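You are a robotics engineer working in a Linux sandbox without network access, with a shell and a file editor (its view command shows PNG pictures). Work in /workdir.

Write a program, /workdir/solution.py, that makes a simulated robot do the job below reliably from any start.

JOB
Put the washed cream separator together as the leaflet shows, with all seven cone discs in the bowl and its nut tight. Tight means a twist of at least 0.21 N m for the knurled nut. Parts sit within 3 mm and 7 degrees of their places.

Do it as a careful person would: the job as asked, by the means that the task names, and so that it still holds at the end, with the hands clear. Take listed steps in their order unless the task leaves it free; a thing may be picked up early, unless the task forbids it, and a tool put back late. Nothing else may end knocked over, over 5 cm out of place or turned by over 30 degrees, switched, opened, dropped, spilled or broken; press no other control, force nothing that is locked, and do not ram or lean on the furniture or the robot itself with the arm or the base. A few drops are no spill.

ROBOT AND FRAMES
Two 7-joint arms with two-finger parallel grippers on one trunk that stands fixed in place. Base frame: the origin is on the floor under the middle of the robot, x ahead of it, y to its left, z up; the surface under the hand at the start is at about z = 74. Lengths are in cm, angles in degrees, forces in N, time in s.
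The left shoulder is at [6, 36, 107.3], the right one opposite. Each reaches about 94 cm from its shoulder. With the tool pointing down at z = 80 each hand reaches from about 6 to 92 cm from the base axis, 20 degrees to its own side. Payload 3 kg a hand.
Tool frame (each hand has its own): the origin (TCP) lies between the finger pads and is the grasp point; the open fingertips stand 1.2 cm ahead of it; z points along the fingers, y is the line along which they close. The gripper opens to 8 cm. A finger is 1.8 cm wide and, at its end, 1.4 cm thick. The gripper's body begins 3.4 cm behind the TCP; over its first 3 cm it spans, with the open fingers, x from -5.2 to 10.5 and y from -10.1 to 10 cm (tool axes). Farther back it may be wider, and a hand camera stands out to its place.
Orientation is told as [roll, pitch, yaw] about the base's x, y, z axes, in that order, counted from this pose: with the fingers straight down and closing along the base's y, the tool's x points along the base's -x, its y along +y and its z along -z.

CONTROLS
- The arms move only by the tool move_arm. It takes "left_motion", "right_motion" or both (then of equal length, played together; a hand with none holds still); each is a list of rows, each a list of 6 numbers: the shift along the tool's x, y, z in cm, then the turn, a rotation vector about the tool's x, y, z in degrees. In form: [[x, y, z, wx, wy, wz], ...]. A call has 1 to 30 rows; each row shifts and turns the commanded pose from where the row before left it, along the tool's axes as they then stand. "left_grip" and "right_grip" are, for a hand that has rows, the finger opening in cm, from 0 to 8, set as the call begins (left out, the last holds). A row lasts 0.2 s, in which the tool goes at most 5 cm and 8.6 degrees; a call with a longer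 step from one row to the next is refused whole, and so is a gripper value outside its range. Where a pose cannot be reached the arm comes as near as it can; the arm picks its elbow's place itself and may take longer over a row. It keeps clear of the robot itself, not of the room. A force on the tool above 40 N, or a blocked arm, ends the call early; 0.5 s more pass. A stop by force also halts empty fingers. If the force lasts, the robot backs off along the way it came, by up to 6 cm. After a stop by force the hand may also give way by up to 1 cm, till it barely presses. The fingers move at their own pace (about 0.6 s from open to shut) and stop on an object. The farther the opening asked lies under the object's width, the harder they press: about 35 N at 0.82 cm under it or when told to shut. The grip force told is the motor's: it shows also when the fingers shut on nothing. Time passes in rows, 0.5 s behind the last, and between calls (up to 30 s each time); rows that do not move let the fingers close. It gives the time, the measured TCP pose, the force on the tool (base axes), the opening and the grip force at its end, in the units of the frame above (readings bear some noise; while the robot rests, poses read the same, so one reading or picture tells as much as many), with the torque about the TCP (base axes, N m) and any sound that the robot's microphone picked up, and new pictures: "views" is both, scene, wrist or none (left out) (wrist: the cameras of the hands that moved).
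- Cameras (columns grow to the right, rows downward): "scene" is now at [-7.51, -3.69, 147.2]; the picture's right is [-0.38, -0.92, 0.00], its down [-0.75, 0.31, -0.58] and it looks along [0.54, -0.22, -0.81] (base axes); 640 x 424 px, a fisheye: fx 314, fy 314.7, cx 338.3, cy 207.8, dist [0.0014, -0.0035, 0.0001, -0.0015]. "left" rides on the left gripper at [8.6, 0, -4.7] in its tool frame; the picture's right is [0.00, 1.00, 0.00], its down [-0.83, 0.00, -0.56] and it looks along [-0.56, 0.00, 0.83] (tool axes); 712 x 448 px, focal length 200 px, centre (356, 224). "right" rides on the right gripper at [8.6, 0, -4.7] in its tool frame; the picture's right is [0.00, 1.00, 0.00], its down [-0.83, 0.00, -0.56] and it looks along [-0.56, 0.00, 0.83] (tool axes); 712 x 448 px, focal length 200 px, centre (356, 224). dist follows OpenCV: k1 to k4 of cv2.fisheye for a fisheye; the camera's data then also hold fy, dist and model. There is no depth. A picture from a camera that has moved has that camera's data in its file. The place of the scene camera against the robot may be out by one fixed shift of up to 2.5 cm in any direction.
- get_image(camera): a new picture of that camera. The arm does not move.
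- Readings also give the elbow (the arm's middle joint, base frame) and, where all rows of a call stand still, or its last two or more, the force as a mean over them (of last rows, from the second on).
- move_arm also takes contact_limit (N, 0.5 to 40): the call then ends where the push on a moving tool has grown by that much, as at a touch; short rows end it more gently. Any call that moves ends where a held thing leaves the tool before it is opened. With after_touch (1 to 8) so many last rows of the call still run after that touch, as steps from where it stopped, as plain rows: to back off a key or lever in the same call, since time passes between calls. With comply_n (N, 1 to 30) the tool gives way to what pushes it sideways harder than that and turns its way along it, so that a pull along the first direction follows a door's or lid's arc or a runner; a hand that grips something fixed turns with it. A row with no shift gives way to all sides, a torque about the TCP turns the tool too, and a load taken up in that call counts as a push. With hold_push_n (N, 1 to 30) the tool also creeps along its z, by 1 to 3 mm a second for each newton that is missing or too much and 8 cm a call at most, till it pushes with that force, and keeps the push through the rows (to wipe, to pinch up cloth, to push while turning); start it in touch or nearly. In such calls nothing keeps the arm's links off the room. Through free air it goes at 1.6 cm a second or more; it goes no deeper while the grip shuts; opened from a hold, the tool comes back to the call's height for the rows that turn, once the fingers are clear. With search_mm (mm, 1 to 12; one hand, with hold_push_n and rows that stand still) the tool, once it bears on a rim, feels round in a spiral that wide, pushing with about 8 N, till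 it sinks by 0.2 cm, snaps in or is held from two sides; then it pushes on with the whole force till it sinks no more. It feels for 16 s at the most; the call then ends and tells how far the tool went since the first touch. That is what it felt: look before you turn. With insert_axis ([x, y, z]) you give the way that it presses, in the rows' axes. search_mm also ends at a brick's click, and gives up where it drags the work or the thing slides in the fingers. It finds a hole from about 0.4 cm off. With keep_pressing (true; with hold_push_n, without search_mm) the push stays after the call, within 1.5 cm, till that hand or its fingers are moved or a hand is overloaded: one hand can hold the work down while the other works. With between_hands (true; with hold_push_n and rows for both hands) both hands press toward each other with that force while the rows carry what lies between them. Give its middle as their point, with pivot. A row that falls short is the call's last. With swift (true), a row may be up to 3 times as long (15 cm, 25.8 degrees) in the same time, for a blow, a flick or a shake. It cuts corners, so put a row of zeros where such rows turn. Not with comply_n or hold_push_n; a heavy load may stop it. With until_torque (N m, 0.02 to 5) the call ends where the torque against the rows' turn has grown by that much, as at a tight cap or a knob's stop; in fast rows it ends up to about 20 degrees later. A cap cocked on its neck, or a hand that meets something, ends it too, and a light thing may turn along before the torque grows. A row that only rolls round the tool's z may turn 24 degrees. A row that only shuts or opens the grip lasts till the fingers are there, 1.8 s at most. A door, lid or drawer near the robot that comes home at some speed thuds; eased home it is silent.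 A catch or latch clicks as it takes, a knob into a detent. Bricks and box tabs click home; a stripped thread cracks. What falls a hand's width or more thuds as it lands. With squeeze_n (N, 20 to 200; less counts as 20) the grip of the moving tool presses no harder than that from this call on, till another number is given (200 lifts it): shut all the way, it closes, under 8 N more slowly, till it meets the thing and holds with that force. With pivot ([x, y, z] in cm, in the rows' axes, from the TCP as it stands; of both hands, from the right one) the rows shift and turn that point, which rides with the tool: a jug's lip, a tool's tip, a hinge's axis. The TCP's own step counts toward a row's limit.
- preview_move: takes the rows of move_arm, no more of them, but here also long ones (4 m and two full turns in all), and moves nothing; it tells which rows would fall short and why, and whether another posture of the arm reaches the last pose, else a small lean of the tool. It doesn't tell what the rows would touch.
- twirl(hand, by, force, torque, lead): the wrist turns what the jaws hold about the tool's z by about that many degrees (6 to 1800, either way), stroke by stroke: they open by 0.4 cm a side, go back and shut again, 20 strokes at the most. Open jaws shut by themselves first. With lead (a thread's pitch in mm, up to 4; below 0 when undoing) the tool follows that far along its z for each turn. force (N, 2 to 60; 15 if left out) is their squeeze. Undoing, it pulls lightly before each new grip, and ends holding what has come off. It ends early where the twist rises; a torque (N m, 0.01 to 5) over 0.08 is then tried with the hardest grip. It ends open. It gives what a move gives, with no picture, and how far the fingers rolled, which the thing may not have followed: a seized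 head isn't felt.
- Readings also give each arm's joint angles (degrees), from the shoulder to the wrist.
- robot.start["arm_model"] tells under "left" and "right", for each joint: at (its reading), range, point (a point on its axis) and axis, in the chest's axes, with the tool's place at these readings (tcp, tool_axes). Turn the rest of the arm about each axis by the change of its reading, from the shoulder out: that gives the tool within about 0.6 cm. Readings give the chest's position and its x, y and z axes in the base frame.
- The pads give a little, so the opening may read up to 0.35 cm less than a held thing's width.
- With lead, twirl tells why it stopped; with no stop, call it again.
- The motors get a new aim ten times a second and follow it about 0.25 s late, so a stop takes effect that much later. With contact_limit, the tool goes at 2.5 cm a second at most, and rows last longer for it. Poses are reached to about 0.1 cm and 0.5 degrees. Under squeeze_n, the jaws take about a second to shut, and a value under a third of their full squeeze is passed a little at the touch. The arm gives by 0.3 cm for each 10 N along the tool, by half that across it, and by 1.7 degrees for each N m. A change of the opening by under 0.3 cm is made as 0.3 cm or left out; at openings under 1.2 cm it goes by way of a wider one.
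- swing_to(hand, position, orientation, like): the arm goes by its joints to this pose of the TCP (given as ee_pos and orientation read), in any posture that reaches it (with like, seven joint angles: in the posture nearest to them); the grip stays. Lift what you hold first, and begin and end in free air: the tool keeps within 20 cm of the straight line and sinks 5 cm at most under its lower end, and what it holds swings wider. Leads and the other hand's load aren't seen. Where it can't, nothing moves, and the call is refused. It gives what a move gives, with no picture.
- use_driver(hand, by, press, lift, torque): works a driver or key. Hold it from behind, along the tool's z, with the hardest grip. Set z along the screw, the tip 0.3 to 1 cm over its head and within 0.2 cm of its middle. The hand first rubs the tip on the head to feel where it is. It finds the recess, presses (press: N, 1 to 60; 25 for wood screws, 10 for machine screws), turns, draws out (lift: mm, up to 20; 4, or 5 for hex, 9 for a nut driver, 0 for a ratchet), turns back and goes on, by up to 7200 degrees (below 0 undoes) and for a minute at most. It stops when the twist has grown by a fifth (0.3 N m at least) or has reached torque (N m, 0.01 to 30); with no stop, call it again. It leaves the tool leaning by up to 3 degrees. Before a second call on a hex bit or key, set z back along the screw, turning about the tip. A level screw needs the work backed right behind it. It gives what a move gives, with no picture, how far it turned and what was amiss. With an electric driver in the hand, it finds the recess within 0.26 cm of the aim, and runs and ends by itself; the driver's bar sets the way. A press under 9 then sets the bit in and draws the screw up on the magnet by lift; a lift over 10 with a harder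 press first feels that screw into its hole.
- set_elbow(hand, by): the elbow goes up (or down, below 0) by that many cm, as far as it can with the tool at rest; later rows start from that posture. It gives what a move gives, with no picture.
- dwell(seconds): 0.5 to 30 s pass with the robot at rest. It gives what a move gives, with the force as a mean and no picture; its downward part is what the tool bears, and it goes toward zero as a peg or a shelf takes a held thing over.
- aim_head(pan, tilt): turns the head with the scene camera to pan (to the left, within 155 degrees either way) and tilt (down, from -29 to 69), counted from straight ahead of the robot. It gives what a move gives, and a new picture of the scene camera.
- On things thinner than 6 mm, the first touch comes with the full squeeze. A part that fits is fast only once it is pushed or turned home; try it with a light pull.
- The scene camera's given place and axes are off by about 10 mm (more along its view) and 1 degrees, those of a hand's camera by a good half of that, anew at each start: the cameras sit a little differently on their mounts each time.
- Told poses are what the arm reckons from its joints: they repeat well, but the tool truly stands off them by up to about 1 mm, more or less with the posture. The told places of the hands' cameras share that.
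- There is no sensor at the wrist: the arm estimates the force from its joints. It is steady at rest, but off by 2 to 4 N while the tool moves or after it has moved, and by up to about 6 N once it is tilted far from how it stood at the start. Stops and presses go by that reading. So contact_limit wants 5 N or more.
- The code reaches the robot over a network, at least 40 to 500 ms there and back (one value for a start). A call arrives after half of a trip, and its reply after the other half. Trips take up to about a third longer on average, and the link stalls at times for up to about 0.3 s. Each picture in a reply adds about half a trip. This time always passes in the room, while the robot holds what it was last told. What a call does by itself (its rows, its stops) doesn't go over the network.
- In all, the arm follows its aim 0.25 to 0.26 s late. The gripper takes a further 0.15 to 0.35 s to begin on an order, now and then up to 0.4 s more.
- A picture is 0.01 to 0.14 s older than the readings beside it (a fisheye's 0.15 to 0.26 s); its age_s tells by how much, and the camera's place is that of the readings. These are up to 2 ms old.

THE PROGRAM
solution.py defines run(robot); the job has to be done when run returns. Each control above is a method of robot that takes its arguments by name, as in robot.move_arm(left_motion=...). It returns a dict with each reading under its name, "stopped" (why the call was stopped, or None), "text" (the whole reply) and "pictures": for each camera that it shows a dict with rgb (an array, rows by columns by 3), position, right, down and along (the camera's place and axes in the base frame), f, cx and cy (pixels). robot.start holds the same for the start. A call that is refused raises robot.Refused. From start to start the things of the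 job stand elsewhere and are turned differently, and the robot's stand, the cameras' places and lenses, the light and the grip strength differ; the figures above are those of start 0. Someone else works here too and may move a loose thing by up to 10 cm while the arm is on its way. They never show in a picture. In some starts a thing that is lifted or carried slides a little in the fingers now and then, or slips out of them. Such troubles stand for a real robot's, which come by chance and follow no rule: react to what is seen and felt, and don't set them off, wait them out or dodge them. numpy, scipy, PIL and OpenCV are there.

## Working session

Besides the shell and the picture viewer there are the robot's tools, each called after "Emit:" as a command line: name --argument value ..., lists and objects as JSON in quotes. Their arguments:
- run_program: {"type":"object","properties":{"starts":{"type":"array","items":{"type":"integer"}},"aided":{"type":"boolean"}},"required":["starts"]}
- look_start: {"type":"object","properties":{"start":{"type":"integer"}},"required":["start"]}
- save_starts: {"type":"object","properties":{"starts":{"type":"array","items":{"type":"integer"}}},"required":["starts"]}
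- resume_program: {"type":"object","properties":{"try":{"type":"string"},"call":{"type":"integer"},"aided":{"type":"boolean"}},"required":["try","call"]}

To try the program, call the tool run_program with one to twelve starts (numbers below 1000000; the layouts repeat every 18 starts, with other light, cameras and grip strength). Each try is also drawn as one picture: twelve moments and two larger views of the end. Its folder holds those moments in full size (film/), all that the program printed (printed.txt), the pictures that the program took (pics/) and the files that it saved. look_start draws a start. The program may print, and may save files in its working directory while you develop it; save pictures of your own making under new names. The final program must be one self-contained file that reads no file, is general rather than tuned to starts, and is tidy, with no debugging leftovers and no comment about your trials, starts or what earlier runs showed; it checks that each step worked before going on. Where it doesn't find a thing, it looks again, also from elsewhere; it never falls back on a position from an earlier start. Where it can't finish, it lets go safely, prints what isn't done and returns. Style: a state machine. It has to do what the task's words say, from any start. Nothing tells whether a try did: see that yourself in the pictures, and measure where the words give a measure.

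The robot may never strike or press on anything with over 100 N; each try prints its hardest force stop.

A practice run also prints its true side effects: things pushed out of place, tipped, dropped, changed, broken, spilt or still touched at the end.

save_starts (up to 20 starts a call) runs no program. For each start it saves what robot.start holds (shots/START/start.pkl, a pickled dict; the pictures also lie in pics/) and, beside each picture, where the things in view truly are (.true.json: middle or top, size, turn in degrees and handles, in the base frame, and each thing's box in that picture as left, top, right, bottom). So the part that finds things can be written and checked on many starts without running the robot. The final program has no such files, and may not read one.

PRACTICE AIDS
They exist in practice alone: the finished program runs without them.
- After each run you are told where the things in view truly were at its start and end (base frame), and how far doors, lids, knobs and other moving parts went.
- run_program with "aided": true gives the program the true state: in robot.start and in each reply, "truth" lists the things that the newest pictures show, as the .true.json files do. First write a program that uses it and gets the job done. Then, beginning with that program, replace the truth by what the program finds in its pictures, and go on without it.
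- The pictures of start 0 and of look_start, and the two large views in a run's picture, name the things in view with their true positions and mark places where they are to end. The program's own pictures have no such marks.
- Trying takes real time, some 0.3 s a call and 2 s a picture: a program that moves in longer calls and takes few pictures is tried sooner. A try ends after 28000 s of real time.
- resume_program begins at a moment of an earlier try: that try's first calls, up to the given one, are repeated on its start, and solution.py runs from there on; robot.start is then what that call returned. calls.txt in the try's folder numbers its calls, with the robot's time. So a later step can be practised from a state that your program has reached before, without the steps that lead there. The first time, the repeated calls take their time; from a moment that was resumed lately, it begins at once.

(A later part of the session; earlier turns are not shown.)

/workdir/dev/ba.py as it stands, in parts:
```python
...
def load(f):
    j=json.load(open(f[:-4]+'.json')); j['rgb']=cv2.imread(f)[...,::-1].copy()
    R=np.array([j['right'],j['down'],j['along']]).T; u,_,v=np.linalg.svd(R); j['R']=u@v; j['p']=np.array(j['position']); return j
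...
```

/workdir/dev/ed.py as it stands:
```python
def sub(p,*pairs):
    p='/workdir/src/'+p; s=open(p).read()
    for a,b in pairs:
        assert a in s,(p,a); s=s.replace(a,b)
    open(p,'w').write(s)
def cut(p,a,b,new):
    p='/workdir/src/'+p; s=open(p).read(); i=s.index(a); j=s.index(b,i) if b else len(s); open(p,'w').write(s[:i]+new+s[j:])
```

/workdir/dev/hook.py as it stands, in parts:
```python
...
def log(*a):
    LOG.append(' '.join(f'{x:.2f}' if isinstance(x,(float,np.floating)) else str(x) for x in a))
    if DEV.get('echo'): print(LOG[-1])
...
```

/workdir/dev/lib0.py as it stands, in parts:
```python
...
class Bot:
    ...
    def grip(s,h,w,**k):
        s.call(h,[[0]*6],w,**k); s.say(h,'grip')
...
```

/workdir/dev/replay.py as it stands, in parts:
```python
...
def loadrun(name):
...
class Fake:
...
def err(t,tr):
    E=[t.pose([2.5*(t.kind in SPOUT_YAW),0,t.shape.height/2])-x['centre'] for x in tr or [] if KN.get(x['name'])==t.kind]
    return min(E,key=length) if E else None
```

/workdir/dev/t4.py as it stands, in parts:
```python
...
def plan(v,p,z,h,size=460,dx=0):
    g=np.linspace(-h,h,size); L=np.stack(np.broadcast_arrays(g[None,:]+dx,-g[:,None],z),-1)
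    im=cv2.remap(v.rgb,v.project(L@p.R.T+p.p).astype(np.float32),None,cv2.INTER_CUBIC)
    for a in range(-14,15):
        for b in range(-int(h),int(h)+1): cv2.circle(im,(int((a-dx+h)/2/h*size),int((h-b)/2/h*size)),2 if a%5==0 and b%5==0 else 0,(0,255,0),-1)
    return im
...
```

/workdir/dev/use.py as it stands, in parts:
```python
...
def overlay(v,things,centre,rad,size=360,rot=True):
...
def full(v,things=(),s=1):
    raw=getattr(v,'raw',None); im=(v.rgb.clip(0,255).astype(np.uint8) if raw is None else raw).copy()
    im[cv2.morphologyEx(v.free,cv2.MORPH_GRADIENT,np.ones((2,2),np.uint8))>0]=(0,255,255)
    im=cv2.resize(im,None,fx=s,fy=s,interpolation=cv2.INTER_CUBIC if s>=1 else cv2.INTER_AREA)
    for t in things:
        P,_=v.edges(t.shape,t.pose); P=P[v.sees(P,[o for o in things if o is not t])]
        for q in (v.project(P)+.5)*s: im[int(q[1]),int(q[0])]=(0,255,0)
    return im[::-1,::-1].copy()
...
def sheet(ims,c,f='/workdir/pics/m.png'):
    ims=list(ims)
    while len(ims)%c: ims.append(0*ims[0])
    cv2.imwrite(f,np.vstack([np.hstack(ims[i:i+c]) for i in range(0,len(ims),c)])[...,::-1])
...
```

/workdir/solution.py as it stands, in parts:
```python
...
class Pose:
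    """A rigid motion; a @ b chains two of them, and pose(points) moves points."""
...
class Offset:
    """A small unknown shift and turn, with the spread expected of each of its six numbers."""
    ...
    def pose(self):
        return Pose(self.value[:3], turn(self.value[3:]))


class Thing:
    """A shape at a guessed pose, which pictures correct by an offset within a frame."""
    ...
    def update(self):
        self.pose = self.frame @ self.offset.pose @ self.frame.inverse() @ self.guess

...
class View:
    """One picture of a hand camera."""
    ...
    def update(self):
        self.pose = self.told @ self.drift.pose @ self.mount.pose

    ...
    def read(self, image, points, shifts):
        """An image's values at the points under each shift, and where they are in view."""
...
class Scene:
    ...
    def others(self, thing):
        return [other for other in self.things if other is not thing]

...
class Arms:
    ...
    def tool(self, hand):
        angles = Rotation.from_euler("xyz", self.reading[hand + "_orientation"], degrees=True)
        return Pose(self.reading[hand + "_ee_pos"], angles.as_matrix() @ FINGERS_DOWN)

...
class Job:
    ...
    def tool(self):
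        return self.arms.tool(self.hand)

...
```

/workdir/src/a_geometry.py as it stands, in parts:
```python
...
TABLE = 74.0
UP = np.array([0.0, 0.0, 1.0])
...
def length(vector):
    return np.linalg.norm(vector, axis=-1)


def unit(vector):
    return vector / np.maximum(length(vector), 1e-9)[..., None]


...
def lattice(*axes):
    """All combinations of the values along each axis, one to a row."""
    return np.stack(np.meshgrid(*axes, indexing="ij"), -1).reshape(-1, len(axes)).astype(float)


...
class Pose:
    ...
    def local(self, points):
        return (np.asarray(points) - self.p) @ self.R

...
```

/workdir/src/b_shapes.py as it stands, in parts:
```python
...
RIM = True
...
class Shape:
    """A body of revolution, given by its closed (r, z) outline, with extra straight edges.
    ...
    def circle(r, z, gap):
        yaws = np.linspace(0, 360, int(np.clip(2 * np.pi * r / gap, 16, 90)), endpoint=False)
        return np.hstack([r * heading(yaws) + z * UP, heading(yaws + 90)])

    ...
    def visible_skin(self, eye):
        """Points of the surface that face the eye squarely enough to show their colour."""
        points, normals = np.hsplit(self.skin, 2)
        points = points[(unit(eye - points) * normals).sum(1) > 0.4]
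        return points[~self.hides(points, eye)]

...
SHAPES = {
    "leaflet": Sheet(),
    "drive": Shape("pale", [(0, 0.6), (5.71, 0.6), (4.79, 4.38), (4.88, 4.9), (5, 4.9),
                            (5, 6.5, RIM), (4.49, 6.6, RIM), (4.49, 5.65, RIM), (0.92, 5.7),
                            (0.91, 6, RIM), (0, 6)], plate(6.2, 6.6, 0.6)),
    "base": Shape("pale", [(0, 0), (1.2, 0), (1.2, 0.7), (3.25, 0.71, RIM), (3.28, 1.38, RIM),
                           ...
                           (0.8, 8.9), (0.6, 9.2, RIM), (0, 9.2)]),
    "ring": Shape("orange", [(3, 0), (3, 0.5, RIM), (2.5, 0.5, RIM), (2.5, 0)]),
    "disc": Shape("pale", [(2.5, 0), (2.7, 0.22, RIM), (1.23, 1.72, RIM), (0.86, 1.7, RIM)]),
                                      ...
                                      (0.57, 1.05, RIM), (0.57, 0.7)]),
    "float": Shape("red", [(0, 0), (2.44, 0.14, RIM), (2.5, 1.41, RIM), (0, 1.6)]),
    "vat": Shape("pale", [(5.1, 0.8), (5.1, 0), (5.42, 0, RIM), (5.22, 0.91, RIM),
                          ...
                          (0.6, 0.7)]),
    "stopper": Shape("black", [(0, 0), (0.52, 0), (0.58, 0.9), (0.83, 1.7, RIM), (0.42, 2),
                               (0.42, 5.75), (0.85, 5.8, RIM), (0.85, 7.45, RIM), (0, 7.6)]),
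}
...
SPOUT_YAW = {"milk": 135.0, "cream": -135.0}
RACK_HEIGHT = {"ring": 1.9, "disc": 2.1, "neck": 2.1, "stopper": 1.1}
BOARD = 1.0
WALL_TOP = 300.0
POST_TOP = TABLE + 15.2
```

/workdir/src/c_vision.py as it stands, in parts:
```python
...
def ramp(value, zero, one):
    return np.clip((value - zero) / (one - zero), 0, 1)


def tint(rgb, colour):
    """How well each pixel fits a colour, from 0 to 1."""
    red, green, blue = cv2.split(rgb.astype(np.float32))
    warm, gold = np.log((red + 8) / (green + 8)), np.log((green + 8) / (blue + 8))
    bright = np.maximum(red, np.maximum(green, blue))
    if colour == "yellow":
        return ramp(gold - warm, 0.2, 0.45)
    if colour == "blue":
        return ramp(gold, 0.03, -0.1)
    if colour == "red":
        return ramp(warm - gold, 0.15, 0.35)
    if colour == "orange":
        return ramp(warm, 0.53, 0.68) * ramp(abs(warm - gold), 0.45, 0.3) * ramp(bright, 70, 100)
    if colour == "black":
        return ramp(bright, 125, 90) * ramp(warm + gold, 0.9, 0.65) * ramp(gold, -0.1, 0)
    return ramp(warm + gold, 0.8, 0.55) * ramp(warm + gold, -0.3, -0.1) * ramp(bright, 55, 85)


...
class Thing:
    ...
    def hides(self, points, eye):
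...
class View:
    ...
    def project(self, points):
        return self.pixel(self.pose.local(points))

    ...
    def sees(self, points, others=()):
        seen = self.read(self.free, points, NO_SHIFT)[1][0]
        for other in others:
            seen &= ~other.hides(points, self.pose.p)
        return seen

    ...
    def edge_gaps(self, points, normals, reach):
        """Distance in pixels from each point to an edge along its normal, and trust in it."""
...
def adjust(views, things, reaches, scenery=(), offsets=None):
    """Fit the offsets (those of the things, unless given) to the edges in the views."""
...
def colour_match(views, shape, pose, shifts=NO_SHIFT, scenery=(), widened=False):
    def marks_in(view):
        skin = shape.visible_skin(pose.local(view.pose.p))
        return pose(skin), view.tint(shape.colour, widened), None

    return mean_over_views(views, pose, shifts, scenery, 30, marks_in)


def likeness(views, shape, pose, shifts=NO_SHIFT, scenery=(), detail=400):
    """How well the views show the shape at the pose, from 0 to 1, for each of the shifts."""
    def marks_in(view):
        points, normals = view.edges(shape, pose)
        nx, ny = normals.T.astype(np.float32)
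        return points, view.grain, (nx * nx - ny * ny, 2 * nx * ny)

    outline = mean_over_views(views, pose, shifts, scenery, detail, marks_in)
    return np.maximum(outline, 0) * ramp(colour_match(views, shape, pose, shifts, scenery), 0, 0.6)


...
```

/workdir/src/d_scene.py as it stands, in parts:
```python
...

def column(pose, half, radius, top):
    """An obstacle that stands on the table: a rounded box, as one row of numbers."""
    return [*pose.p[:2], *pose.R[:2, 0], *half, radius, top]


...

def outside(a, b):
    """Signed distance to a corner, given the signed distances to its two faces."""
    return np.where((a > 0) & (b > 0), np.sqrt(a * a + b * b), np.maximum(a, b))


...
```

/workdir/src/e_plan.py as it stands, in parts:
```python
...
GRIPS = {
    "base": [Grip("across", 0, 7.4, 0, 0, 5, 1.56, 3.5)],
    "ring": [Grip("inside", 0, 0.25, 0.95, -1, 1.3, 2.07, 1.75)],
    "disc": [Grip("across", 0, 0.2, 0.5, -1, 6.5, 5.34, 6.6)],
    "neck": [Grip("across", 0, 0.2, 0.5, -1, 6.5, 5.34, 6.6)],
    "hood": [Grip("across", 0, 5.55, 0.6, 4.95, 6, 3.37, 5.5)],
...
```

View /workdir/pics/m.png

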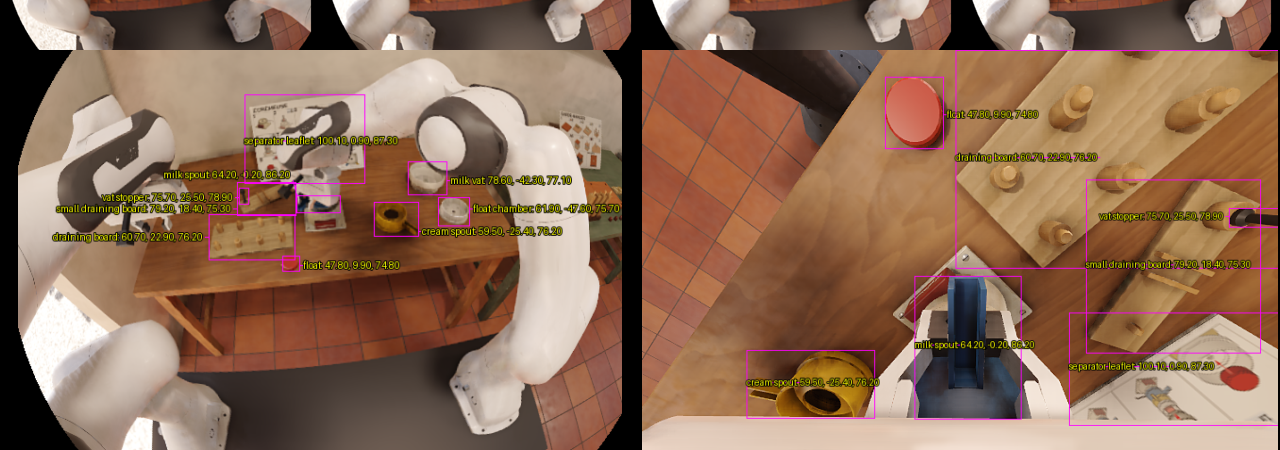

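```bash
cd /workdir && export OMP_NUM_THREADS=1; cat > dev/grab.py <<'E'
# replay runs through their own solution.py and store every in-hand/seated/approach fit's inputs -> dev/fits/RUN.pkl
import sys; exec(open('/workdir/dev/replay.py').read())
name=sys.argv[1]; R=loadrun(name); os.makedirs('/tmp/rr'+name,exist_ok=True); os.makedirs('/workdir/dev/fits',exist_ok=True); os.chdir('/tmp/rr'+name)
G={'__name__':'old'}; exec(open(f'/workdir/runs/{name}/solution.py').read(),G); OUT=[]
V=G['View']; init=V.__init__
def i2(s,p,m,o): init(s,p,m,o); s.pic={k:v for k,v in p.items() if k!='rgb'}
V.__init__=i2
T=lambda t:(t.kind,t.pose.p,t.pose.R)
def fit(n,views,thing,t):
    J=G['DEV']['job']; S=J.scene
    OUT.append(dict(run=name,call=len(G['REC'])-1,name=n,views=[(v.pic,v.mount.value.copy(),v.drift.value.copy(),v.opening) for v in views],thing=T(thing),found=T(t),score=t.score,tool=(J.tool.p,J.tool.R),others=[T(x) for x in S.others(J.part)],truth=G['DEV'].get('truth'),style=J.plan.grip.style,step=J.step,fixed=(S.boards,S.pegs,S.furniture)))
G['DEV']['fit']=fit; G['run'](Fake(R)); pickle.dump(OUT,open(f'/workdir/dev/fits/{name}.pkl','wb')); print(name,len(OUT))
E
cat >> dev/use.py <<'E'
def fits(pat='*'):
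    for f in sorted(glob.glob(f'/workdir/dev/fits/{pat}.pkl')): yield from pickle.load(open(f,'rb'))
def unpack(d):
    V=[]
    for p,m,dr,o in d['views']:
        M=Offset([1]*6); M.value=m; p=dict(p,rgb=cv2.imread(p['file'])[...,::-1].copy()); v=View(p,M,o); v.raw=p['rgb']; v.drift.value=dr; v.update(); V.append(v)
    T=lambda t:Thing(t[0],Pose(t[1],t[2]))
    return V,T(d['thing']),Pose(*d['tool']),[T(t) for t in d['others']],T(d['found'])
E
ls runs | grep -E '^01[89]' | xargs -P 2 -n 1 python3 dev/grab.py 2>&1 | grep -v ^MB | cut -c1-150
```

```text
Traceback (most recent call last):
  File "/workdir/dev/grab.py", line 3, in <module>
    name=sys.argv[1]; R=loadrun(name); os.makedirs('/tmp/rr'+name,exist_ok=True); os.makedirs('/workdir/dev/fits',exist_ok=True); os.chdir('/tmp/rr'+n
                        ~~~~~~~^^^^^^
  File "<string>", line 4, in loadrun
FileNotFoundError: [Errno 2] No such file or directory: '/workdir/runs/018_start10/rec.pkl'
The separator is put together and its nut is tight.
real 49 cpu 48 []
018_start1 61
Traceback (most recent call last):
  File "/workdir/dev/grab.py", line 3, in <module>
    name=sys.argv[1]; R=loadrun(name); os.makedirs('/tmp/rr'+name,exist_ok=True); os.makedirs('/workdir/dev/fits',exist_ok=True); os.chdir('/tmp/rr'+n
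                        ~~~~~~~^^^^^^
  File "<string>", line 4, in loadrun
FileNotFoundError: [Errno 2] No such file or directory: '/workdir/runs/018_start12/rec.pkl'
The separator is put together and its nut is tight.
real 54 cpu 53 ['carry -> lost #191 w 1.60', 'lost -> find #192 w 8.00', 'find -> choose #199 w 8.00']
018_start11 62
Traceback (most recent call last):
  File "/workdir/dev/grab.py", line 3, in <module>
    name=sys.argv[1]; R=loadrun(name); os.makedirs('/tmp/rr'+name,exist_ok=True); os.makedirs('/workdir/dev/fits',exist_ok=True); os.chdir('/tmp/rr'+n
                        ~~~~~~~^^^^^^
  File "<string>", line 4, in loadrun
FileNotFoundError: [Errno 2] No such file or directory: '/workdir/runs/018_start2/rec.pkl'
Traceback (most recent call last):
  File "/workdir/dev/grab.py", line 3, in <module>
    name=sys.argv[1]; R=loadrun(name); os.makedirs('/tmp/rr'+name,exist_ok=True); os.makedirs('/workdir/dev/fits',exist_ok=True); os.chdir('/tmp/rr'+n
                        ~~~~~~~^^^^^^
  File "<string>", line 4, in loadrun
FileNotFoundError: [Errno 2] No such file or directory: '/workdir/runs/018_start3/rec.pkl'
Traceback (most recent call last):
  File "/workdir/dev/grab.py", line 3, in <module>
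    name=sys.argv[1]; R=loadrun(name); os.makedirs('/tmp/rr'+name,exist_ok=True); os.makedirs('/workdir/dev/fits',exist_ok=True); os.chdir('/tmp/rr'+n
                        ~~~~~~~^^^^^^
  File "<string>", line 4, in loadrun
FileNotFoundError: [Errno 2] No such file or directory: '/workdir/runs/018_start4/rec.pkl'
Traceback (most recent call last):
  File "/workdir/dev/grab.py", line 3, in <module>
    name=sys.argv[1]; R=loadrun(name); os.makedirs('/tmp/rr'+name,exist_ok=True); os.makedirs('/workdir/dev/fits',exist_ok=True); os.chdir('/tmp/rr'+n
                        ~~~~~~~^^^^^^
  File "<string>", line 4, in loadrun
FileNotFoundError: [Errno 2] No such file or directory: '/workdir/runs/018_start5/rec.pkl'
Traceback (most recent call last):
  File "/workdir/dev/grab.py", line 3, in <module>
    name=sys.argv[1]; R=loadrun(name); os.makedirs('/tmp/rr'+name,exist_ok=True); os.makedirs('/workdir/dev/fits',exist_ok=True); os.chdir('/tmp/rr'+n
                        ~~~~~~~^^^^^^
  File "<string>", line 4, in loadrun
FileNotFoundError: [Errno 2] No such file or directory: '/workdir/runs/018_start6/rec.pkl'
The separator is put together and its nut is tight.
real 52 cpu 52 []
018_start13 61
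Traceback (most recent call last):
  File "/workdir/dev/grab.py", line 3, in <module>
    name=sys.argv[1]; R=loadrun(name); os.makedirs('/tmp/rr'+name,exist_ok=True); os.makedirs('/workdir/dev/fits',exist_ok=True); os.chdir('/tmp/rr'+n
                        ~~~~~~~^^^^^^
  File "<string>", line 4, in loadrun
FileNotFoundError: [Errno 2] No such file or directory: '/workdir/runs/018_start9/rec.pkl'
Traceback (most recent call last):
  File "<string>", line 1595, in run
  File "<string>", line 1217, in run
  File "<string>", line 1583, in g
  File "<string>", line 1386, in lower
  File "<string>", line 1365, in measure_hold
  File "<string>", line 1152, in look_at
  File "<string>", line 1126, in route
UnboundLocalError: cannot access local variable 'above' where it is not associated with a value

real 57 cpu 56 []
018_start8 65
Stopped: it would not go on. Not done: milk spout, cream spout, float chamber, float, milk vat, stopper.
019_start10 43
Stopped: it would not go on. Not done: milk spout, cream spout, float chamber, float, milk vat, stopper.
019_start12 43
Stopped: it would not go on. Not done: milk spout, cream spout, float chamber, float, milk vat, stopper.
019_start14 46
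The separator is put together and its nut is tight.
019_start16 59
Stopped: it would not go on. Not done: milk spout, cream spout, float chamber, float, milk vat, stopper.
019_start2 49
The separator is put together and its nut is tight.
019_start3 62
Stopped: it would not go on. Not done: stopper.
019_start4 61
Stopped: not there. Not done: float chamber, float, milk vat, stopper.
019_start5 45
Stopped: not there. Not done: rubber ring, cone disc, cone disc, cone disc, cone disc, cone disc, cone disc, cone disc, necked disc, bowl hood, knurle
019_start9 10
Stopped: not there. Not done: stopper.
019_start6 60
```

```bash
cd /workdir && export OMP_NUM_THREADS=1; cat > /tmp/a.py <<'E'
exec(open('/workdir/dev/replay.py').read())
ims=[]
for d in fits():
    if d['name']=='refit_held' and d['thing'][0]=='ring':
        V,t,tool,oth,f=unpack(d); v=V[0]
        n=Thing('ring',t.pose,(0.1, 0.1, 0.04, 1, 2, 1),tool); adjust(V,[n],(4,3,2,1.5),oth)
        print(d['run'],'old %.2f'%d['score'],'guess err',err(t,d['truth']),'local err',err(n,d['truth']),'like %.2f col %.2f'%(likeness(V,n.shape,n.pose,scenery=oth)[0],colour_match(V,n.shape,n.pose,scenery=oth)[0]))
        if d['run'] in('019_start9','019_start3','019_start4','018_start8'): ims.append(overlay(v,[n],t.middle,4,360))
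sheet(ims,4)
import collections
E=collections.defaultdict(list)
for d in fits():
    T=lambda t:Thing(t[0],Pose(t[1],t[2]))
    a,b=err(T(d['thing']),d['truth']),err(T(d['found']),d['truth'])
    if d['name']=='refit_held': E[d['thing'][0]].append((d['score'],*( (length(a[:2]),length(b[:2])) if a is not None and length(a)<3 else (np.nan,np.nan))))
for k,e in E.items():
    e=np.array(e); print(k,len(e),'score',np.percentile(e[:,0],[0,10,50]),'guess',np.nanpercentile(e[:,1],[50,90,100]),'fit',np.nanpercentile(e[:,2],[50,90,100]))
E
python3 /tmp/a.py 2>&1 | grep -v -i -e warn -e return
```

```text
018_start1 old 0.57 guess err [-0.1  -0.06  0.03] local err [-0.03 -0.06  0.03] like 0.57 col 0.84
018_start11 old 0.53 guess err [ 0.05 -0.21  0.03] local err [-0.05 -0.13 -0.01] like 0.53 col 0.83
018_start13 old 0.64 guess err [0.02 0.08 0.03] local err [ 0.03  0.01 -0.01] like 0.64 col 0.77
018_start8 old 0.66 guess err [ 0.02 -0.01 -0.03] local err [-0.02 -0.   -0.07] like 0.66 col 0.74
019_start10 old 0.49 guess err [-0.07  0.18 -0.04] local err [-0.04  0.03 -0.02] like 0.49 col 0.90
019_start12 old 0.57 guess err [-0.23 -0.03 -0.05] local err [-0.15  0.01 -0.03] like 0.57 col 0.67
019_start14 old 0.52 guess err [-0.    0.08 -0.07] local err [-0.05 -0.   -0.04] like 0.52 col 0.90
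019_start16 old 0.52 guess err [ 0.05 -0.04 -0.02] local err [-0.01  0.01 -0.04] like 0.52 col 0.86
019_start2 old 0.66 guess err [-0.    0.02 -0.02] local err [-0.   -0.05 -0.01] like 0.66 col 0.66
019_start3 old 0.50 guess err [-0.18  0.04  0.06] local err [-0.12  0.04  0.04] like 0.50 col 0.90
019_start4 old 0.61 guess err [ 0.03  0.01 -0.  ] local err [ 0.07  0.03 -0.  ] like 0.61 col 0.89
019_start5 old 0.63 guess err [ 0.04  0.1  -0.09] local err [ 0.06 -0.05 -0.06] like 0.63 col 0.78
019_start6 old 0.62 guess err [-0.02 -0.   -0.01] local err [ 0.01 -0.05 -0.01] like 0.62 col 0.76
019_start9 old 0.26 guess err [-0.07  0.04 -0.04] local err [-0.02  0.04 -0.05] like 0.03 col 0.04
base 14 score [0.5  0.51 0.55] guess [0.1  0.19 0.23] fit [0.06 0.11 0.2 ]
ring 14 score [0.26 0.5  0.57] guess [0.08 0.21 0.23] fit [0.06 0.14 1.08]
disc 91 score [0.49 0.55 0.6 ] guess [0.08 0.15 0.22] fit [0.06 0.11 0.18]
neck 13 score [0.47 0.52 0.61] guess [0.1  0.14 0.16] fit [0.07 0.11 0.13]
hood 14 score [0.5  0.52 0.6 ] guess [0.07 0.13 0.13] fit [0.08 0.1  0.12]
nut 15 score [0.36 0.39 0.54] guess [nan nan nan] fit [nan nan nan]
milk 52 score [0.25 0.35 0.42] guess [0.11 0.22 0.91] fit [0.1  0.19 0.9 ]
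cream 18 score [0.32 0.44 0.53] guess [0.1  0.21 0.27] fit [0.09 0.15 0.17]
chamber 8 score [0.51 0.52 0.6 ] guess [0.12 0.16 0.17] fit [0.07 0.11 0.11]
float 17 score [0.45 0.53 0.62] guess [0.07 0.17 0.48] fit [0.09 0.29 0.49]
vat 8 score [0.39 0.43 0.53] guess [0.37 0.51 0.54] fit [0.09 0.16 0.27]
stopper 31 score [0.45 0.47 0.52] guess [nan nan nan] fit [nan nan nan]
```

View /workdir/pics/m.png

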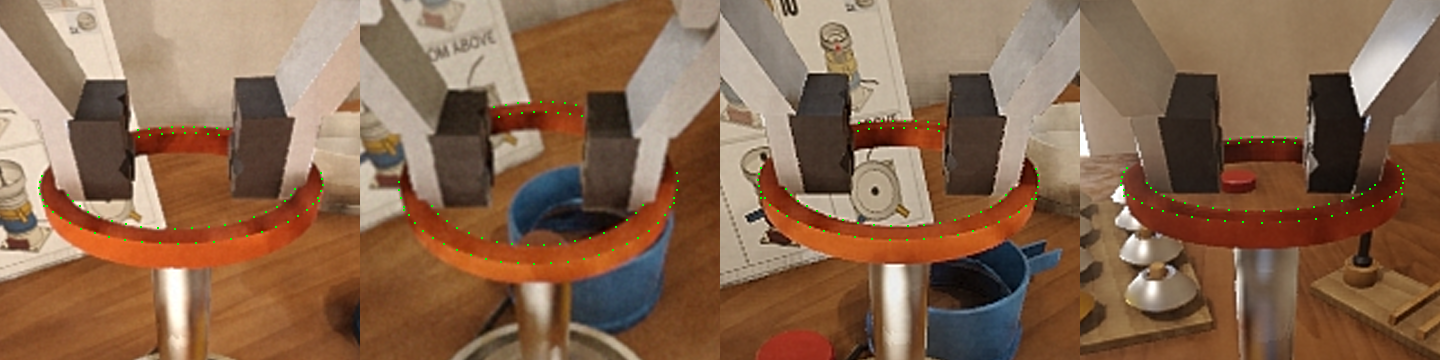

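```bash
cd /workdir && export OMP_NUM_THREADS=1; cat > /tmp/a.py <<'E'
exec(open('/workdir/dev/replay.py').read())
import collections
E=collections.defaultdict(list); C=collections.defaultdict(list); ims=[]
for d in fits():
    if d['thing'][0]=='disc' and d['step'] not in(2,5,8): continue
    V,t,tool,oth,f=unpack(d); v=V[-1]
    if d['run']=='019_start9' and d['name']=='refit_held': f=t
    elif d['score']<.25: continue
    c=colour_match(V,f.shape,f.pose,scenery=oth)[0]; E[f.kind,d['name']].append((c,d['score']))
    P=f.pose(f.shape.visible_skin(f.pose.local(v.pose.p))); P=P[v.sees(P,oth)]
    if len(P):
        q=v.project(P).round().astype(int); r,g,b=np.median(v.rgb[q[:,1],q[:,0]].astype(float),0); C[f.kind].append((np.log((r+8)/(g+8)),np.log((g+8)/(b+8)),max(r,g,b)))
    if f.kind=='float' and d['name']=='refit_held' and d['run'] in('019_start4','019_start3'): ims.append(overlay(v,[f],t.middle,4,360)); print(d['run'],err(t,d['truth']),err(f,d['truth']))
for k in GRIPS:
    print(k,*[f"{n[6:]} col {np.percentile(np.array(E[k,n])[:,0],[0,50])} sc {np.percentile(np.array(E[k,n])[:,1],[0,50])}" for n in('refit','refit_held','refit_seated')])
for k,c in C.items():
    c=np.array(c); print(k,'warm',np.percentile(c[:,0],[0,50,100]),'gold',np.percentile(c[:,1],[0,50,100]),'w-g',np.percentile(c[:,0]-c[:,1],[0,50,100]),'w+g',np.percentile(c[:,0]+c[:,1],[0,50,100]),'br',np.percentile(c[:,2],[0,50,100]))
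sheet(ims,4)
E
python3 /tmp/a.py 2>&1 | grep -v -i -e warn -e return
```

```text
019_start3 [-0.15 -0.08 -0.  ] [-0.14 -0.05  0.02]
019_start3 [-0.14 -0.03 -0.  ] [-0.16 -0.04  0.02]
019_start4 [ 0.03  0.05 -0.23] [ 0.16  0.45 -0.09]
019_start4 [ 0.17  0.45 -0.06] [ 0.17  0.46 -0.03]
base  col [0.79 0.91] sc [0.55 0.63] held col [0.86 0.93] sc [0.5  0.55] seated col [0.74 0.9 ] sc [0.41 0.54]
ring  col [0.65 0.91] sc [0.66 0.72] held col [0.08 0.81] sc [0.26 0.57] seated col [0.5  0.86] sc [0.28 0.72]
disc  col [0.84 0.97] sc [0.52 0.62] held col [0.73 0.97] sc [0.52 0.6 ] seated col [0.97 0.97] sc [0.43 0.56]
neck  col [0.72 0.9 ] sc [0.6  0.69] held col [0.78 0.89] sc [0.47 0.61] seated col [0.74 0.85] sc [0.53 0.57]
hood  col [0.68 0.79] sc [0.59 0.64] held col [0.67 0.82] sc [0.5 0.6] seated col [0.84 0.94] sc [0.59 0.62]
nut  col [0.65 0.78] sc [0.58 0.66] held col [0.74 0.88] sc [0.36 0.54] seated col [0.77 0.86] sc [0.51 0.57]
milk  col [0.77 0.89] sc [0.51 0.56] held col [0.55 0.68] sc [0.25 0.42] seated col [0.89 0.92] sc [0.48 0.59]
cream  col [0.83 0.95] sc [0.66 0.68] held col [0.39 0.68] sc [0.32 0.53] seated col [0.47 0.93] sc [0.49 0.63]
chamber  col [0.92 0.97] sc [0.64 0.7 ] held col [0.9  0.94] sc [0.51 0.6 ] seated col [0.93 0.97] sc [0.59 0.66]
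float  col [0.37 0.97] sc [0.4 0.7] held col [0.96 0.97] sc [0.45 0.62] seated col [0.9  0.97] sc [0.6  0.69]
vat  col [0.77 0.9 ] sc [0.63 0.66] held col [0.86 0.92] sc [0.39 0.53] seated col [0.64 0.89] sc [0.49 0.55]
stopper  col [0.77 0.87] sc [0.5  0.61] held col [0.84 0.93] sc [0.45 0.52] seated col [0.87 0.97] sc [0.53 0.65]
base warm [0.06 0.14 0.27] gold [0.09 0.19 0.34] w-g [-0.14 -0.06  0.02] w+g [0.2  0.32 0.61] br [122.  147.5 172.5]
ring warm [0.65 0.83 1.09] gold [0.58 0.82 1.  ] w-g [-0.2  -0.02  0.5 ] w+g [1.37 1.67 1.88] br [106. 164. 203.]
disc warm [-0.    0.09  0.18] gold [0.   0.07 0.18] w-g [-0.06  0.    0.06] w+g [-0.    0.16  0.34] br [133. 172. 255.]
neck warm [0.14 0.36 0.54] gold [1.02 1.26 1.5 ] w-g [-1.09 -0.9  -0.61] w+g [1.3  1.64 1.96] br [121.   159.25 254.  ]
hood warm [0.06 0.13 0.24] gold [0.11 0.18 0.31] w-g [-0.11 -0.04  0.04] w+g [0.2  0.31 0.54] br [125.  154.5 197. ]
nut warm [0.27 0.48 0.57] gold [0.95 1.17 1.35] w-g [-0.86 -0.7  -0.46] w+g [1.25 1.64 1.88] br [ 83. 126. 172.]
milk warm [-0.44 -0.1   0.1 ] gold [-0.61 -0.17 -0.04] w-g [-0.11  0.04  0.34] w+g [-1.05 -0.25  0.02] br [ 18.   45.5 129. ]
cream warm [0.33 0.47 0.62] gold [0.73 1.16 1.7 ] w-g [-1.24 -0.73 -0.26] w+g [1.15 1.7  2.17] br [ 67.  102.  176.5]
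chamber warm [0.02 0.11 0.26] gold [-0.02  0.16  0.26] w-g [-0.11 -0.04  0.05] w+g [0.01 0.28 0.53] br [119. 153. 205.]
float warm [0.35 1.07 1.33] gold [0.06 0.29 0.45] w-g [0.19 0.77 0.94] w+g [0.52 1.37 1.74] br [ 79.5  148.75 213.  ]
vat warm [0.06 0.12 0.29] gold [0.1  0.18 0.31] w-g [-0.13 -0.05  0.  ] w+g [0.16 0.3  0.6 ] br [113.5  154.75 232.  ]
stopper warm [0.05 0.18 0.28] gold [0.06 0.17 0.27] w-g [-0.08  0.    0.12] w+g [0.12 0.34 0.5 ] br [41. 57. 89.]
```

View /workdir/pics/m.png

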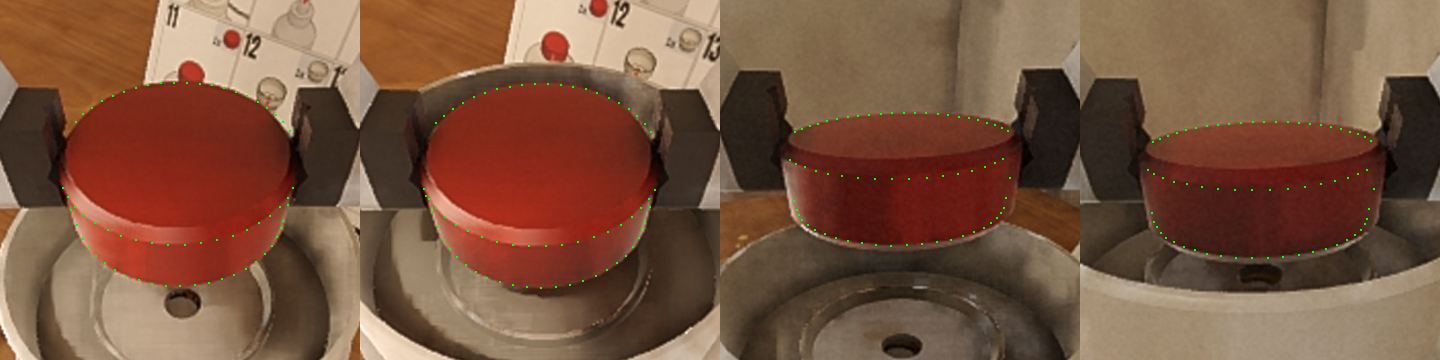

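```bash
cd /workdir && export OMP_NUM_THREADS=1; cat > /tmp/a.py <<'E'
exec(open('/workdir/dev/replay.py').read())
def refine(kind,colour,outline):
    D=[]
    for d in fits():
        if d['thing'][0]==kind and (d['score']>.3):
            V,t,tool,oth,f=unpack(d); e=err(f,d['truth'])
            if e is not None: f=Thing(kind,Pose(f.middle-e-f.shape.height/2*UP))
            D.append((V[-1],f,oth))
    for it in range(4):
        SHAPES[kind]=S=Shape(colour,outline); new=[]
        T=[]
        for v,f,oth in D:
            t=Thing(kind,f.pose,(.03,.03,.02,.5,.5,1)); adjust([v],[t],(2,1.5),oth); T.append(t)
        for c in outline:
            if len(c)<3: new.append(c); continue
            A=np.eye(2)*30; b=np.zeros(2); n=0; tr=0
            for (v,f,oth),t in zip(D,T):
                e=S.circle(c[0],c[1],.3); e=e[~S.hides(e[:,:3],t.pose.local(v.pose.p))]; P=t.pose(e[:,:3]); k=v.sees(P,oth); e=e[k]; P=P[k]
                if not len(P): continue
                al=unit(v.project(t.pose(e[:,:3]+.01*e[:,3:]))-v.project(P)); N=al[:,::-1]*[-1,1]
                g,w=v.edge_gaps(P,N,2); rad=np.cross(e[:,3:],UP)
                J=np.c_[((v.project(t.pose(e[:,:3]+.01*rad))-v.project(P))*N).sum(1),((v.project(t.pose(e[:,:3]+.01*UP))-v.project(P))*N).sum(1)]*100
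                w=w/(1+g*g); A+=J.T@(J*w[:,None]); b+=J.T@(w*g); n+=len(P); tr+=w.sum()
            s=np.linalg.solve(A,b); new.append((round(c[0]+s[0],2),round(c[1]+s[1],2),True))
            if it==3: print('  ',np.array(new[-1][:2]),n,round(tr/max(n,1),2))
        outline=new
    return [overlay(v,[t],t.middle,max(S.radius,S.height/2)*1.3,300) for (v,f,o),t in list(zip(D,T))[:5]]
ims=[]
print('float'); ims+=refine('float','red',[(0,0),(2.25,0),(2.5,.25,1),(2.5,1.38,1),(2.25,1.6,1),(0,1.6)])
print('ring'); ims+=refine('ring','orange',[(3, 0,1), (3, 0.5, 1), (2.5, 0.5, 1), (2.5, 0,1)])
print('stopper'); ims+=refine('stopper','black',[(0, 0), (0.52, 0,1), (0.58, 1.3), (0.83, 1.35,1),(0.83, 1.7, 1), (0.42, 2),(0.42, 5.75), (0.85, 5.8, 1), (0.85, 7.45, 1), (0, 7.6)])
sheet(ims,5)
E
python3 /tmp/a.py 2>&1 | grep -v -i -e warn -e return
```

```text
float
   [2.5  0.21] 729 0.45
   [2.49 1.38] 1151 0.43
   [2.3 1.6] 1500 0.4
ring
   [ 2.99 -0.  ] 961 0.47
   [3.  0.5] 2089 0.45
   [2.5  0.49] 1673 0.52
   [ 2.56 -0.  ] 604 0.49
stopper
   [ 0.46 -0.13] 238 0.35
   [0.75 1.22] 267 0.43
   [0.84 1.71] 612 0.48
   [0.85 5.78] 332 0.46
   [0.83 7.47] 602 0.41
```

View /workdir/pics/m.png

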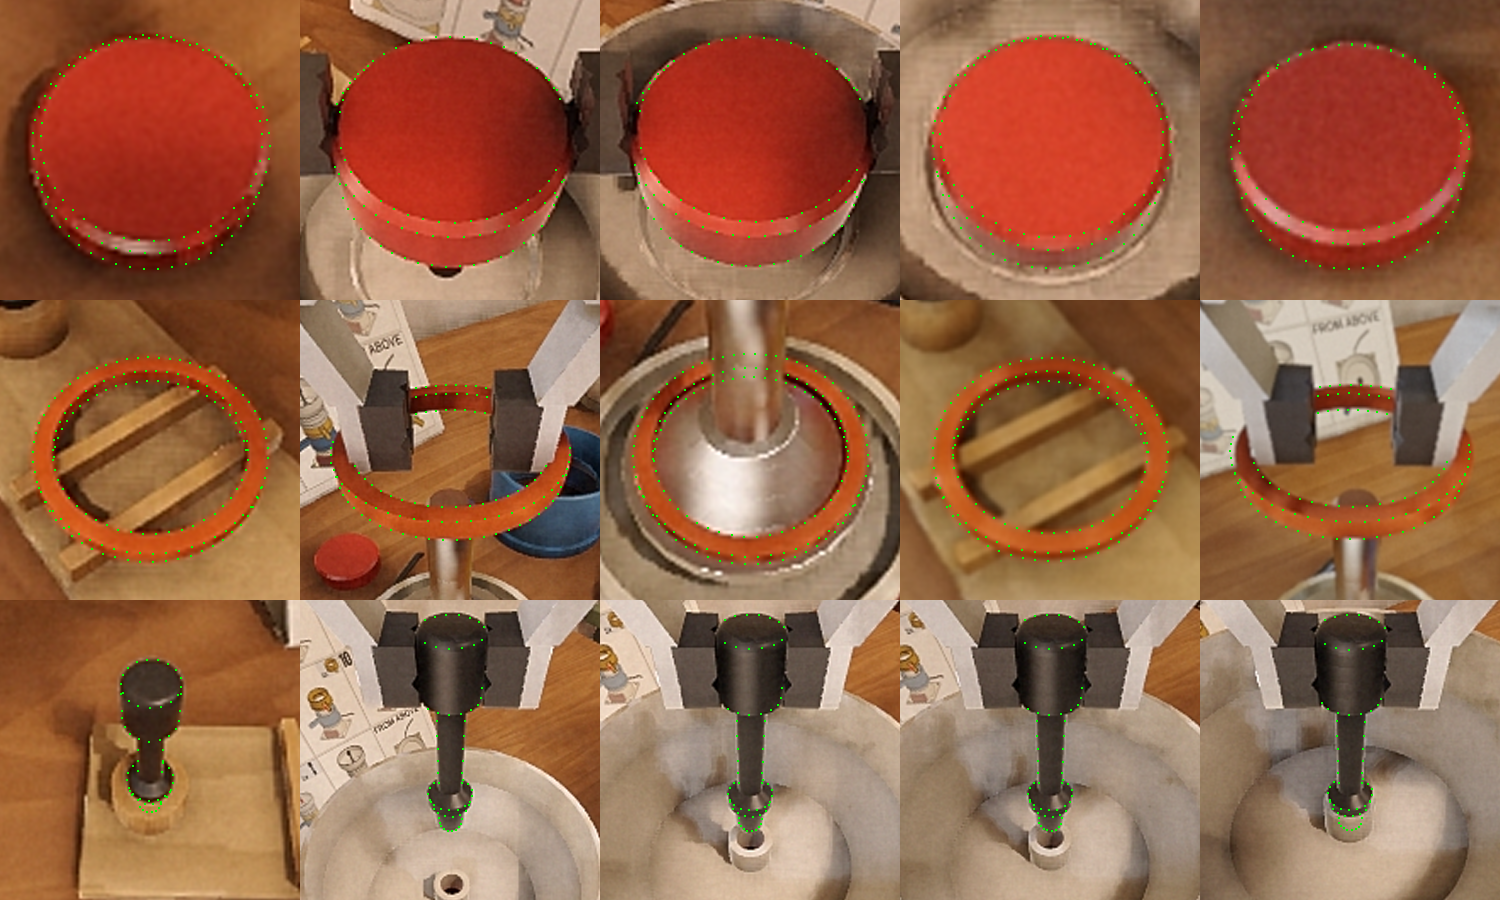

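```bash
cd /workdir && export OMP_NUM_THREADS=1; mkdir -p dev/old && cp -r src dev/old/src019 && cat > /tmp/e.py <<'E'
exec(open('/workdir/dev/ed.py').read())
sub('b_shapes.py',
('[(3, 0), (3, 0.5, RIM), (2.5, 0.5, RIM), (2.5, 0)]','[(3, 0, RIM), (3, 0.5, RIM), (2.5, 0.5, RIM), (2.5, 0, RIM)]'),
('[(0, 0), (2.44, 0.14, RIM), (2.5, 1.41, RIM), (0, 1.6)]),','''[(0, 0), (2.3, 0), (2.5, 0.2, RIM), (2.5, 1.4, RIM), (2.3, 1.6, RIM),
                           (0, 1.6)]),'''),
('''[(0, 0), (0.52, 0), (0.58, 0.9), (0.83, 1.7, RIM), (0.42, 2),
                               (0.42, 5.75), (0.85, 5.8, RIM), (0.85, 7.45, RIM), (0, 7.6)]),''',
'''[(0, 0), (0.52, 0, RIM), (0.6, 1.3), (0.8, 1.35, RIM),
                               (0.83, 1.7, RIM), (0.42, 2), (0.42, 5.75), (0.85, 5.8, RIM),
                               (0.85, 7.45, RIM), (0, 7.6)]),'''),
('BOARD = 1.0\n','''THREADED = ("ring", "disc", "neck")
REVERSIBLE = ("ring", "nut", "float")
BOARD = 1.0
'''))
sub('c_vision.py',
('''        return ramp(warm, 0.53, 0.68) * ramp(abs(warm - gold), 0.45, 0.3) * ramp(bright, 70, 100)''',
'''        return (ramp(warm, 0.53, 0.68) * ramp(abs(warm - gold - 0.12), 0.57, 0.42)
                * ramp(bright, 70, 100))'''),
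('''    return np.maximum(outline, 0) * ramp(colour_match(views, shape, pose, shifts, scenery), 0, 0.6)''',
'''    colour = colour_match(views, shape, pose, shifts, scenery)
    return np.maximum(outline, 0) * ramp(colour, -0.2, 0.6)'''))
cut('d_scene.py','def column(','def outside(','''def column(pose, half, radius, top, bore=-np.inf):
    """An obstacle that stands on the table: a rounded box or a tube, as one row of numbers."""
    return [*pose.p[:2], *pose.R[:2, 0], *half, radius, bore, top]


def tubes_of(shape):
    """Outer radius, top and bore of a few tubes that cover an upright shape."""
    halves = np.array([(end, np.mean(side, 0)) for side in shape.sides for end in side])
    tubes = np.c_[halves.max(1), halves[..., 0].min(1)]
    kept = []
    for tube in tubes[np.argsort(tubes @ [-1, -1, 1])]:
        if not any(((other - tube) * [1, 1, -1] > -0.1).all() for other in kept):
            kept.append(tube)
    return kept


def columns_of(thing):
    """A few columns that cover a thing in its present pose."""
    pose, shape = thing.pose, thing.shape
    if shape.radius > 5 and pose.tilt < 3:
        columns = [column(Pose(pose.p), (0, 0), radius, pose.p[2] + top, bore if top > 2 else -99)
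                   for radius, top, bore in tubes_of(shape)]
    else:
        corners = np.vstack([shape.outline, np.mean(shape.sides, 1)])
        centres = pose(corners[:, 1:] * UP)
        tops = centres[:, 2] + corners[:, 0] * np.sin(np.radians(pose.tilt))
        kept = []
        for i in np.argsort(-tops - corners[:, 0]):
            if not any(tops[j] > tops[i] - 0.2 and corners[j, 0] + 0.2
                       > corners[i, 0] + length(centres[i, :2] - centres[j, :2]) for j in kept):
                kept.append(i)
        columns = [column(Pose(centres[i]), (0, 0), corners[i, 0], tops[i]) for i in kept]
    if thing.kind in SPOUT_YAW:
        for point in pose(lattice([5.9, 7.1, 8.3, 9.5], [0], [3.5])):
            columns.append(column(Pose(point), (0, 0), 1.1, point[2]))
    if thing.kind == "drive":
        columns += [column(pose, (6.2, 6.6), 0, TABLE + 0.8),
                    column(pose @ Pose([-5.2, 0, 0]), (0.8, 3.2), 0, TABLE + 3.4)]
    return columns


def clearance(balls, columns):
    """Distance from each ball (x, y, z, radius) to the nearest of the columns."""
    nearest = np.full(balls.shape[:-1], 50.0, np.float32)
    px, py, pz, size = np.moveaxis(balls.astype(np.float32), -1, 0)
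    for x, y, cos, sin, half_x, half_y, radius, bore, top in np.array(columns, np.float32):
        a = abs((px - x) * cos + (py - y) * sin) - half_x
        b = abs((py - y) * cos - (px - x) * sin) - half_y
        aside = outside(a, b)
        nearest = np.minimum(nearest, outside(np.maximum(aside - radius, bore - aside), pz - top))
    return nearest - size


''')
E
python3 /tmp/e.py; cat > /tmp/a.py <<'E'
exec(open('/workdir/dev/use.py').read())
for k,s in SHAPES.items():
    if s.radius>5: print(k,[tuple(np.round(t,1).tolist()) for t in tubes_of(s)])
print({k:len(columns_of(Thing(k,Pose()))) for k in SHAPES})
E
python3 /tmp/a.py; cat dev/t_plan.py
```

```text
drive [(2.7, 5.7, 0.9), (4.5, 5.7, 2.7), (4.7, 6.6, 4.5), (5.0, 6.6, 4.7), (0.9, 6.0, 0.5), (0.5, 6.0, 0.0), (5.2, 4.4, 4.8), (2.9, 0.6, 0.0), (5.7, 0.6, 2.9), (5.7, 2.5, 5.2)]
milk [(4.8, 5.7, 4.7), (5.0, 5.6, 4.8), (3.8, 3.2, 3.7), (5.1, 0.8, 4.4), (4.4, 0.8, 3.7), (4.2, 1.0, 3.8), (4.7, 1.0, 4.2), (5.2, 1.0, 5.0), (5.4, 1.0, 5.2)]
cream [(4.8, 4.4, 4.7), (5.0, 4.4, 4.8), (3.0, 3.2, 2.4), (3.2, 3.2, 2.6), (3.7, 2.1, 3.2), (3.6, 2.0, 3.0), (5.1, 0.8, 4.4), (4.4, 0.8, 3.6), (4.2, 1.0, 3.7), (4.7, 1.0, 4.2), (5.2, 1.0, 5.0), (5.4, 1.0, 5.2)]
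chamber [(4.8, 3.4, 4.7), (5.0, 3.4, 4.8), (2.6, 1.0, 0.6), (4.7, 1.0, 2.6), (5.1, 0.8, 2.8), (2.8, 0.8, 0.6), (5.2, 1.0, 5.0), (5.4, 1.0, 5.2)]
vat [(6.8, 6.2, 6.6), (6.9, 6.2, 6.8), (6.6, 3.7, 5.7), (6.9, 3.6, 6.1), (5.7, 2.4, 4.9), (6.1, 2.2, 5.2), (5.1, 0.8, 2.8), (2.9, 1.1, 1.0), (4.9, 1.1, 2.9), (2.8, 0.8, 0.6), (0.8, 2.3, 0.6), (1.0, 2.3, 0.8)]
{'leaflet': 1, 'drive': 12, 'base': 6, 'ring': 1, 'disc': 3, 'neck': 3, 'hood': 3, 'nut': 1, 'milk': 13, 'cream': 16, 'chamber': 8, 'float': 1, 'vat': 12, 'stopper': 1}
exec(open('/workdir/dev/use.py').read())
for n in range(18):
    S=loadscene(n); o=''; t0=time.time()
    for k,h in STEPS:
        t=min((t for t in S.loose if t.kind==k),key=lambda t:length(t.pose.p-S.drive.pose.p)); g=S.seat(k,h); P=transfers(S,t,g)
        o+=k[:2]+':'+(f"{P[0].hand[0].upper()}{Pose(R=P[0].place.R@FINGERS_DOWN).tilt:.0f}({P[0].cost:.0f}) " if P else 'NONE ')
        S.loose.remove(t); S.stack.append(Thing(k,g))
    print(n,o.replace('di:',''),round(time.time()-t0))
```

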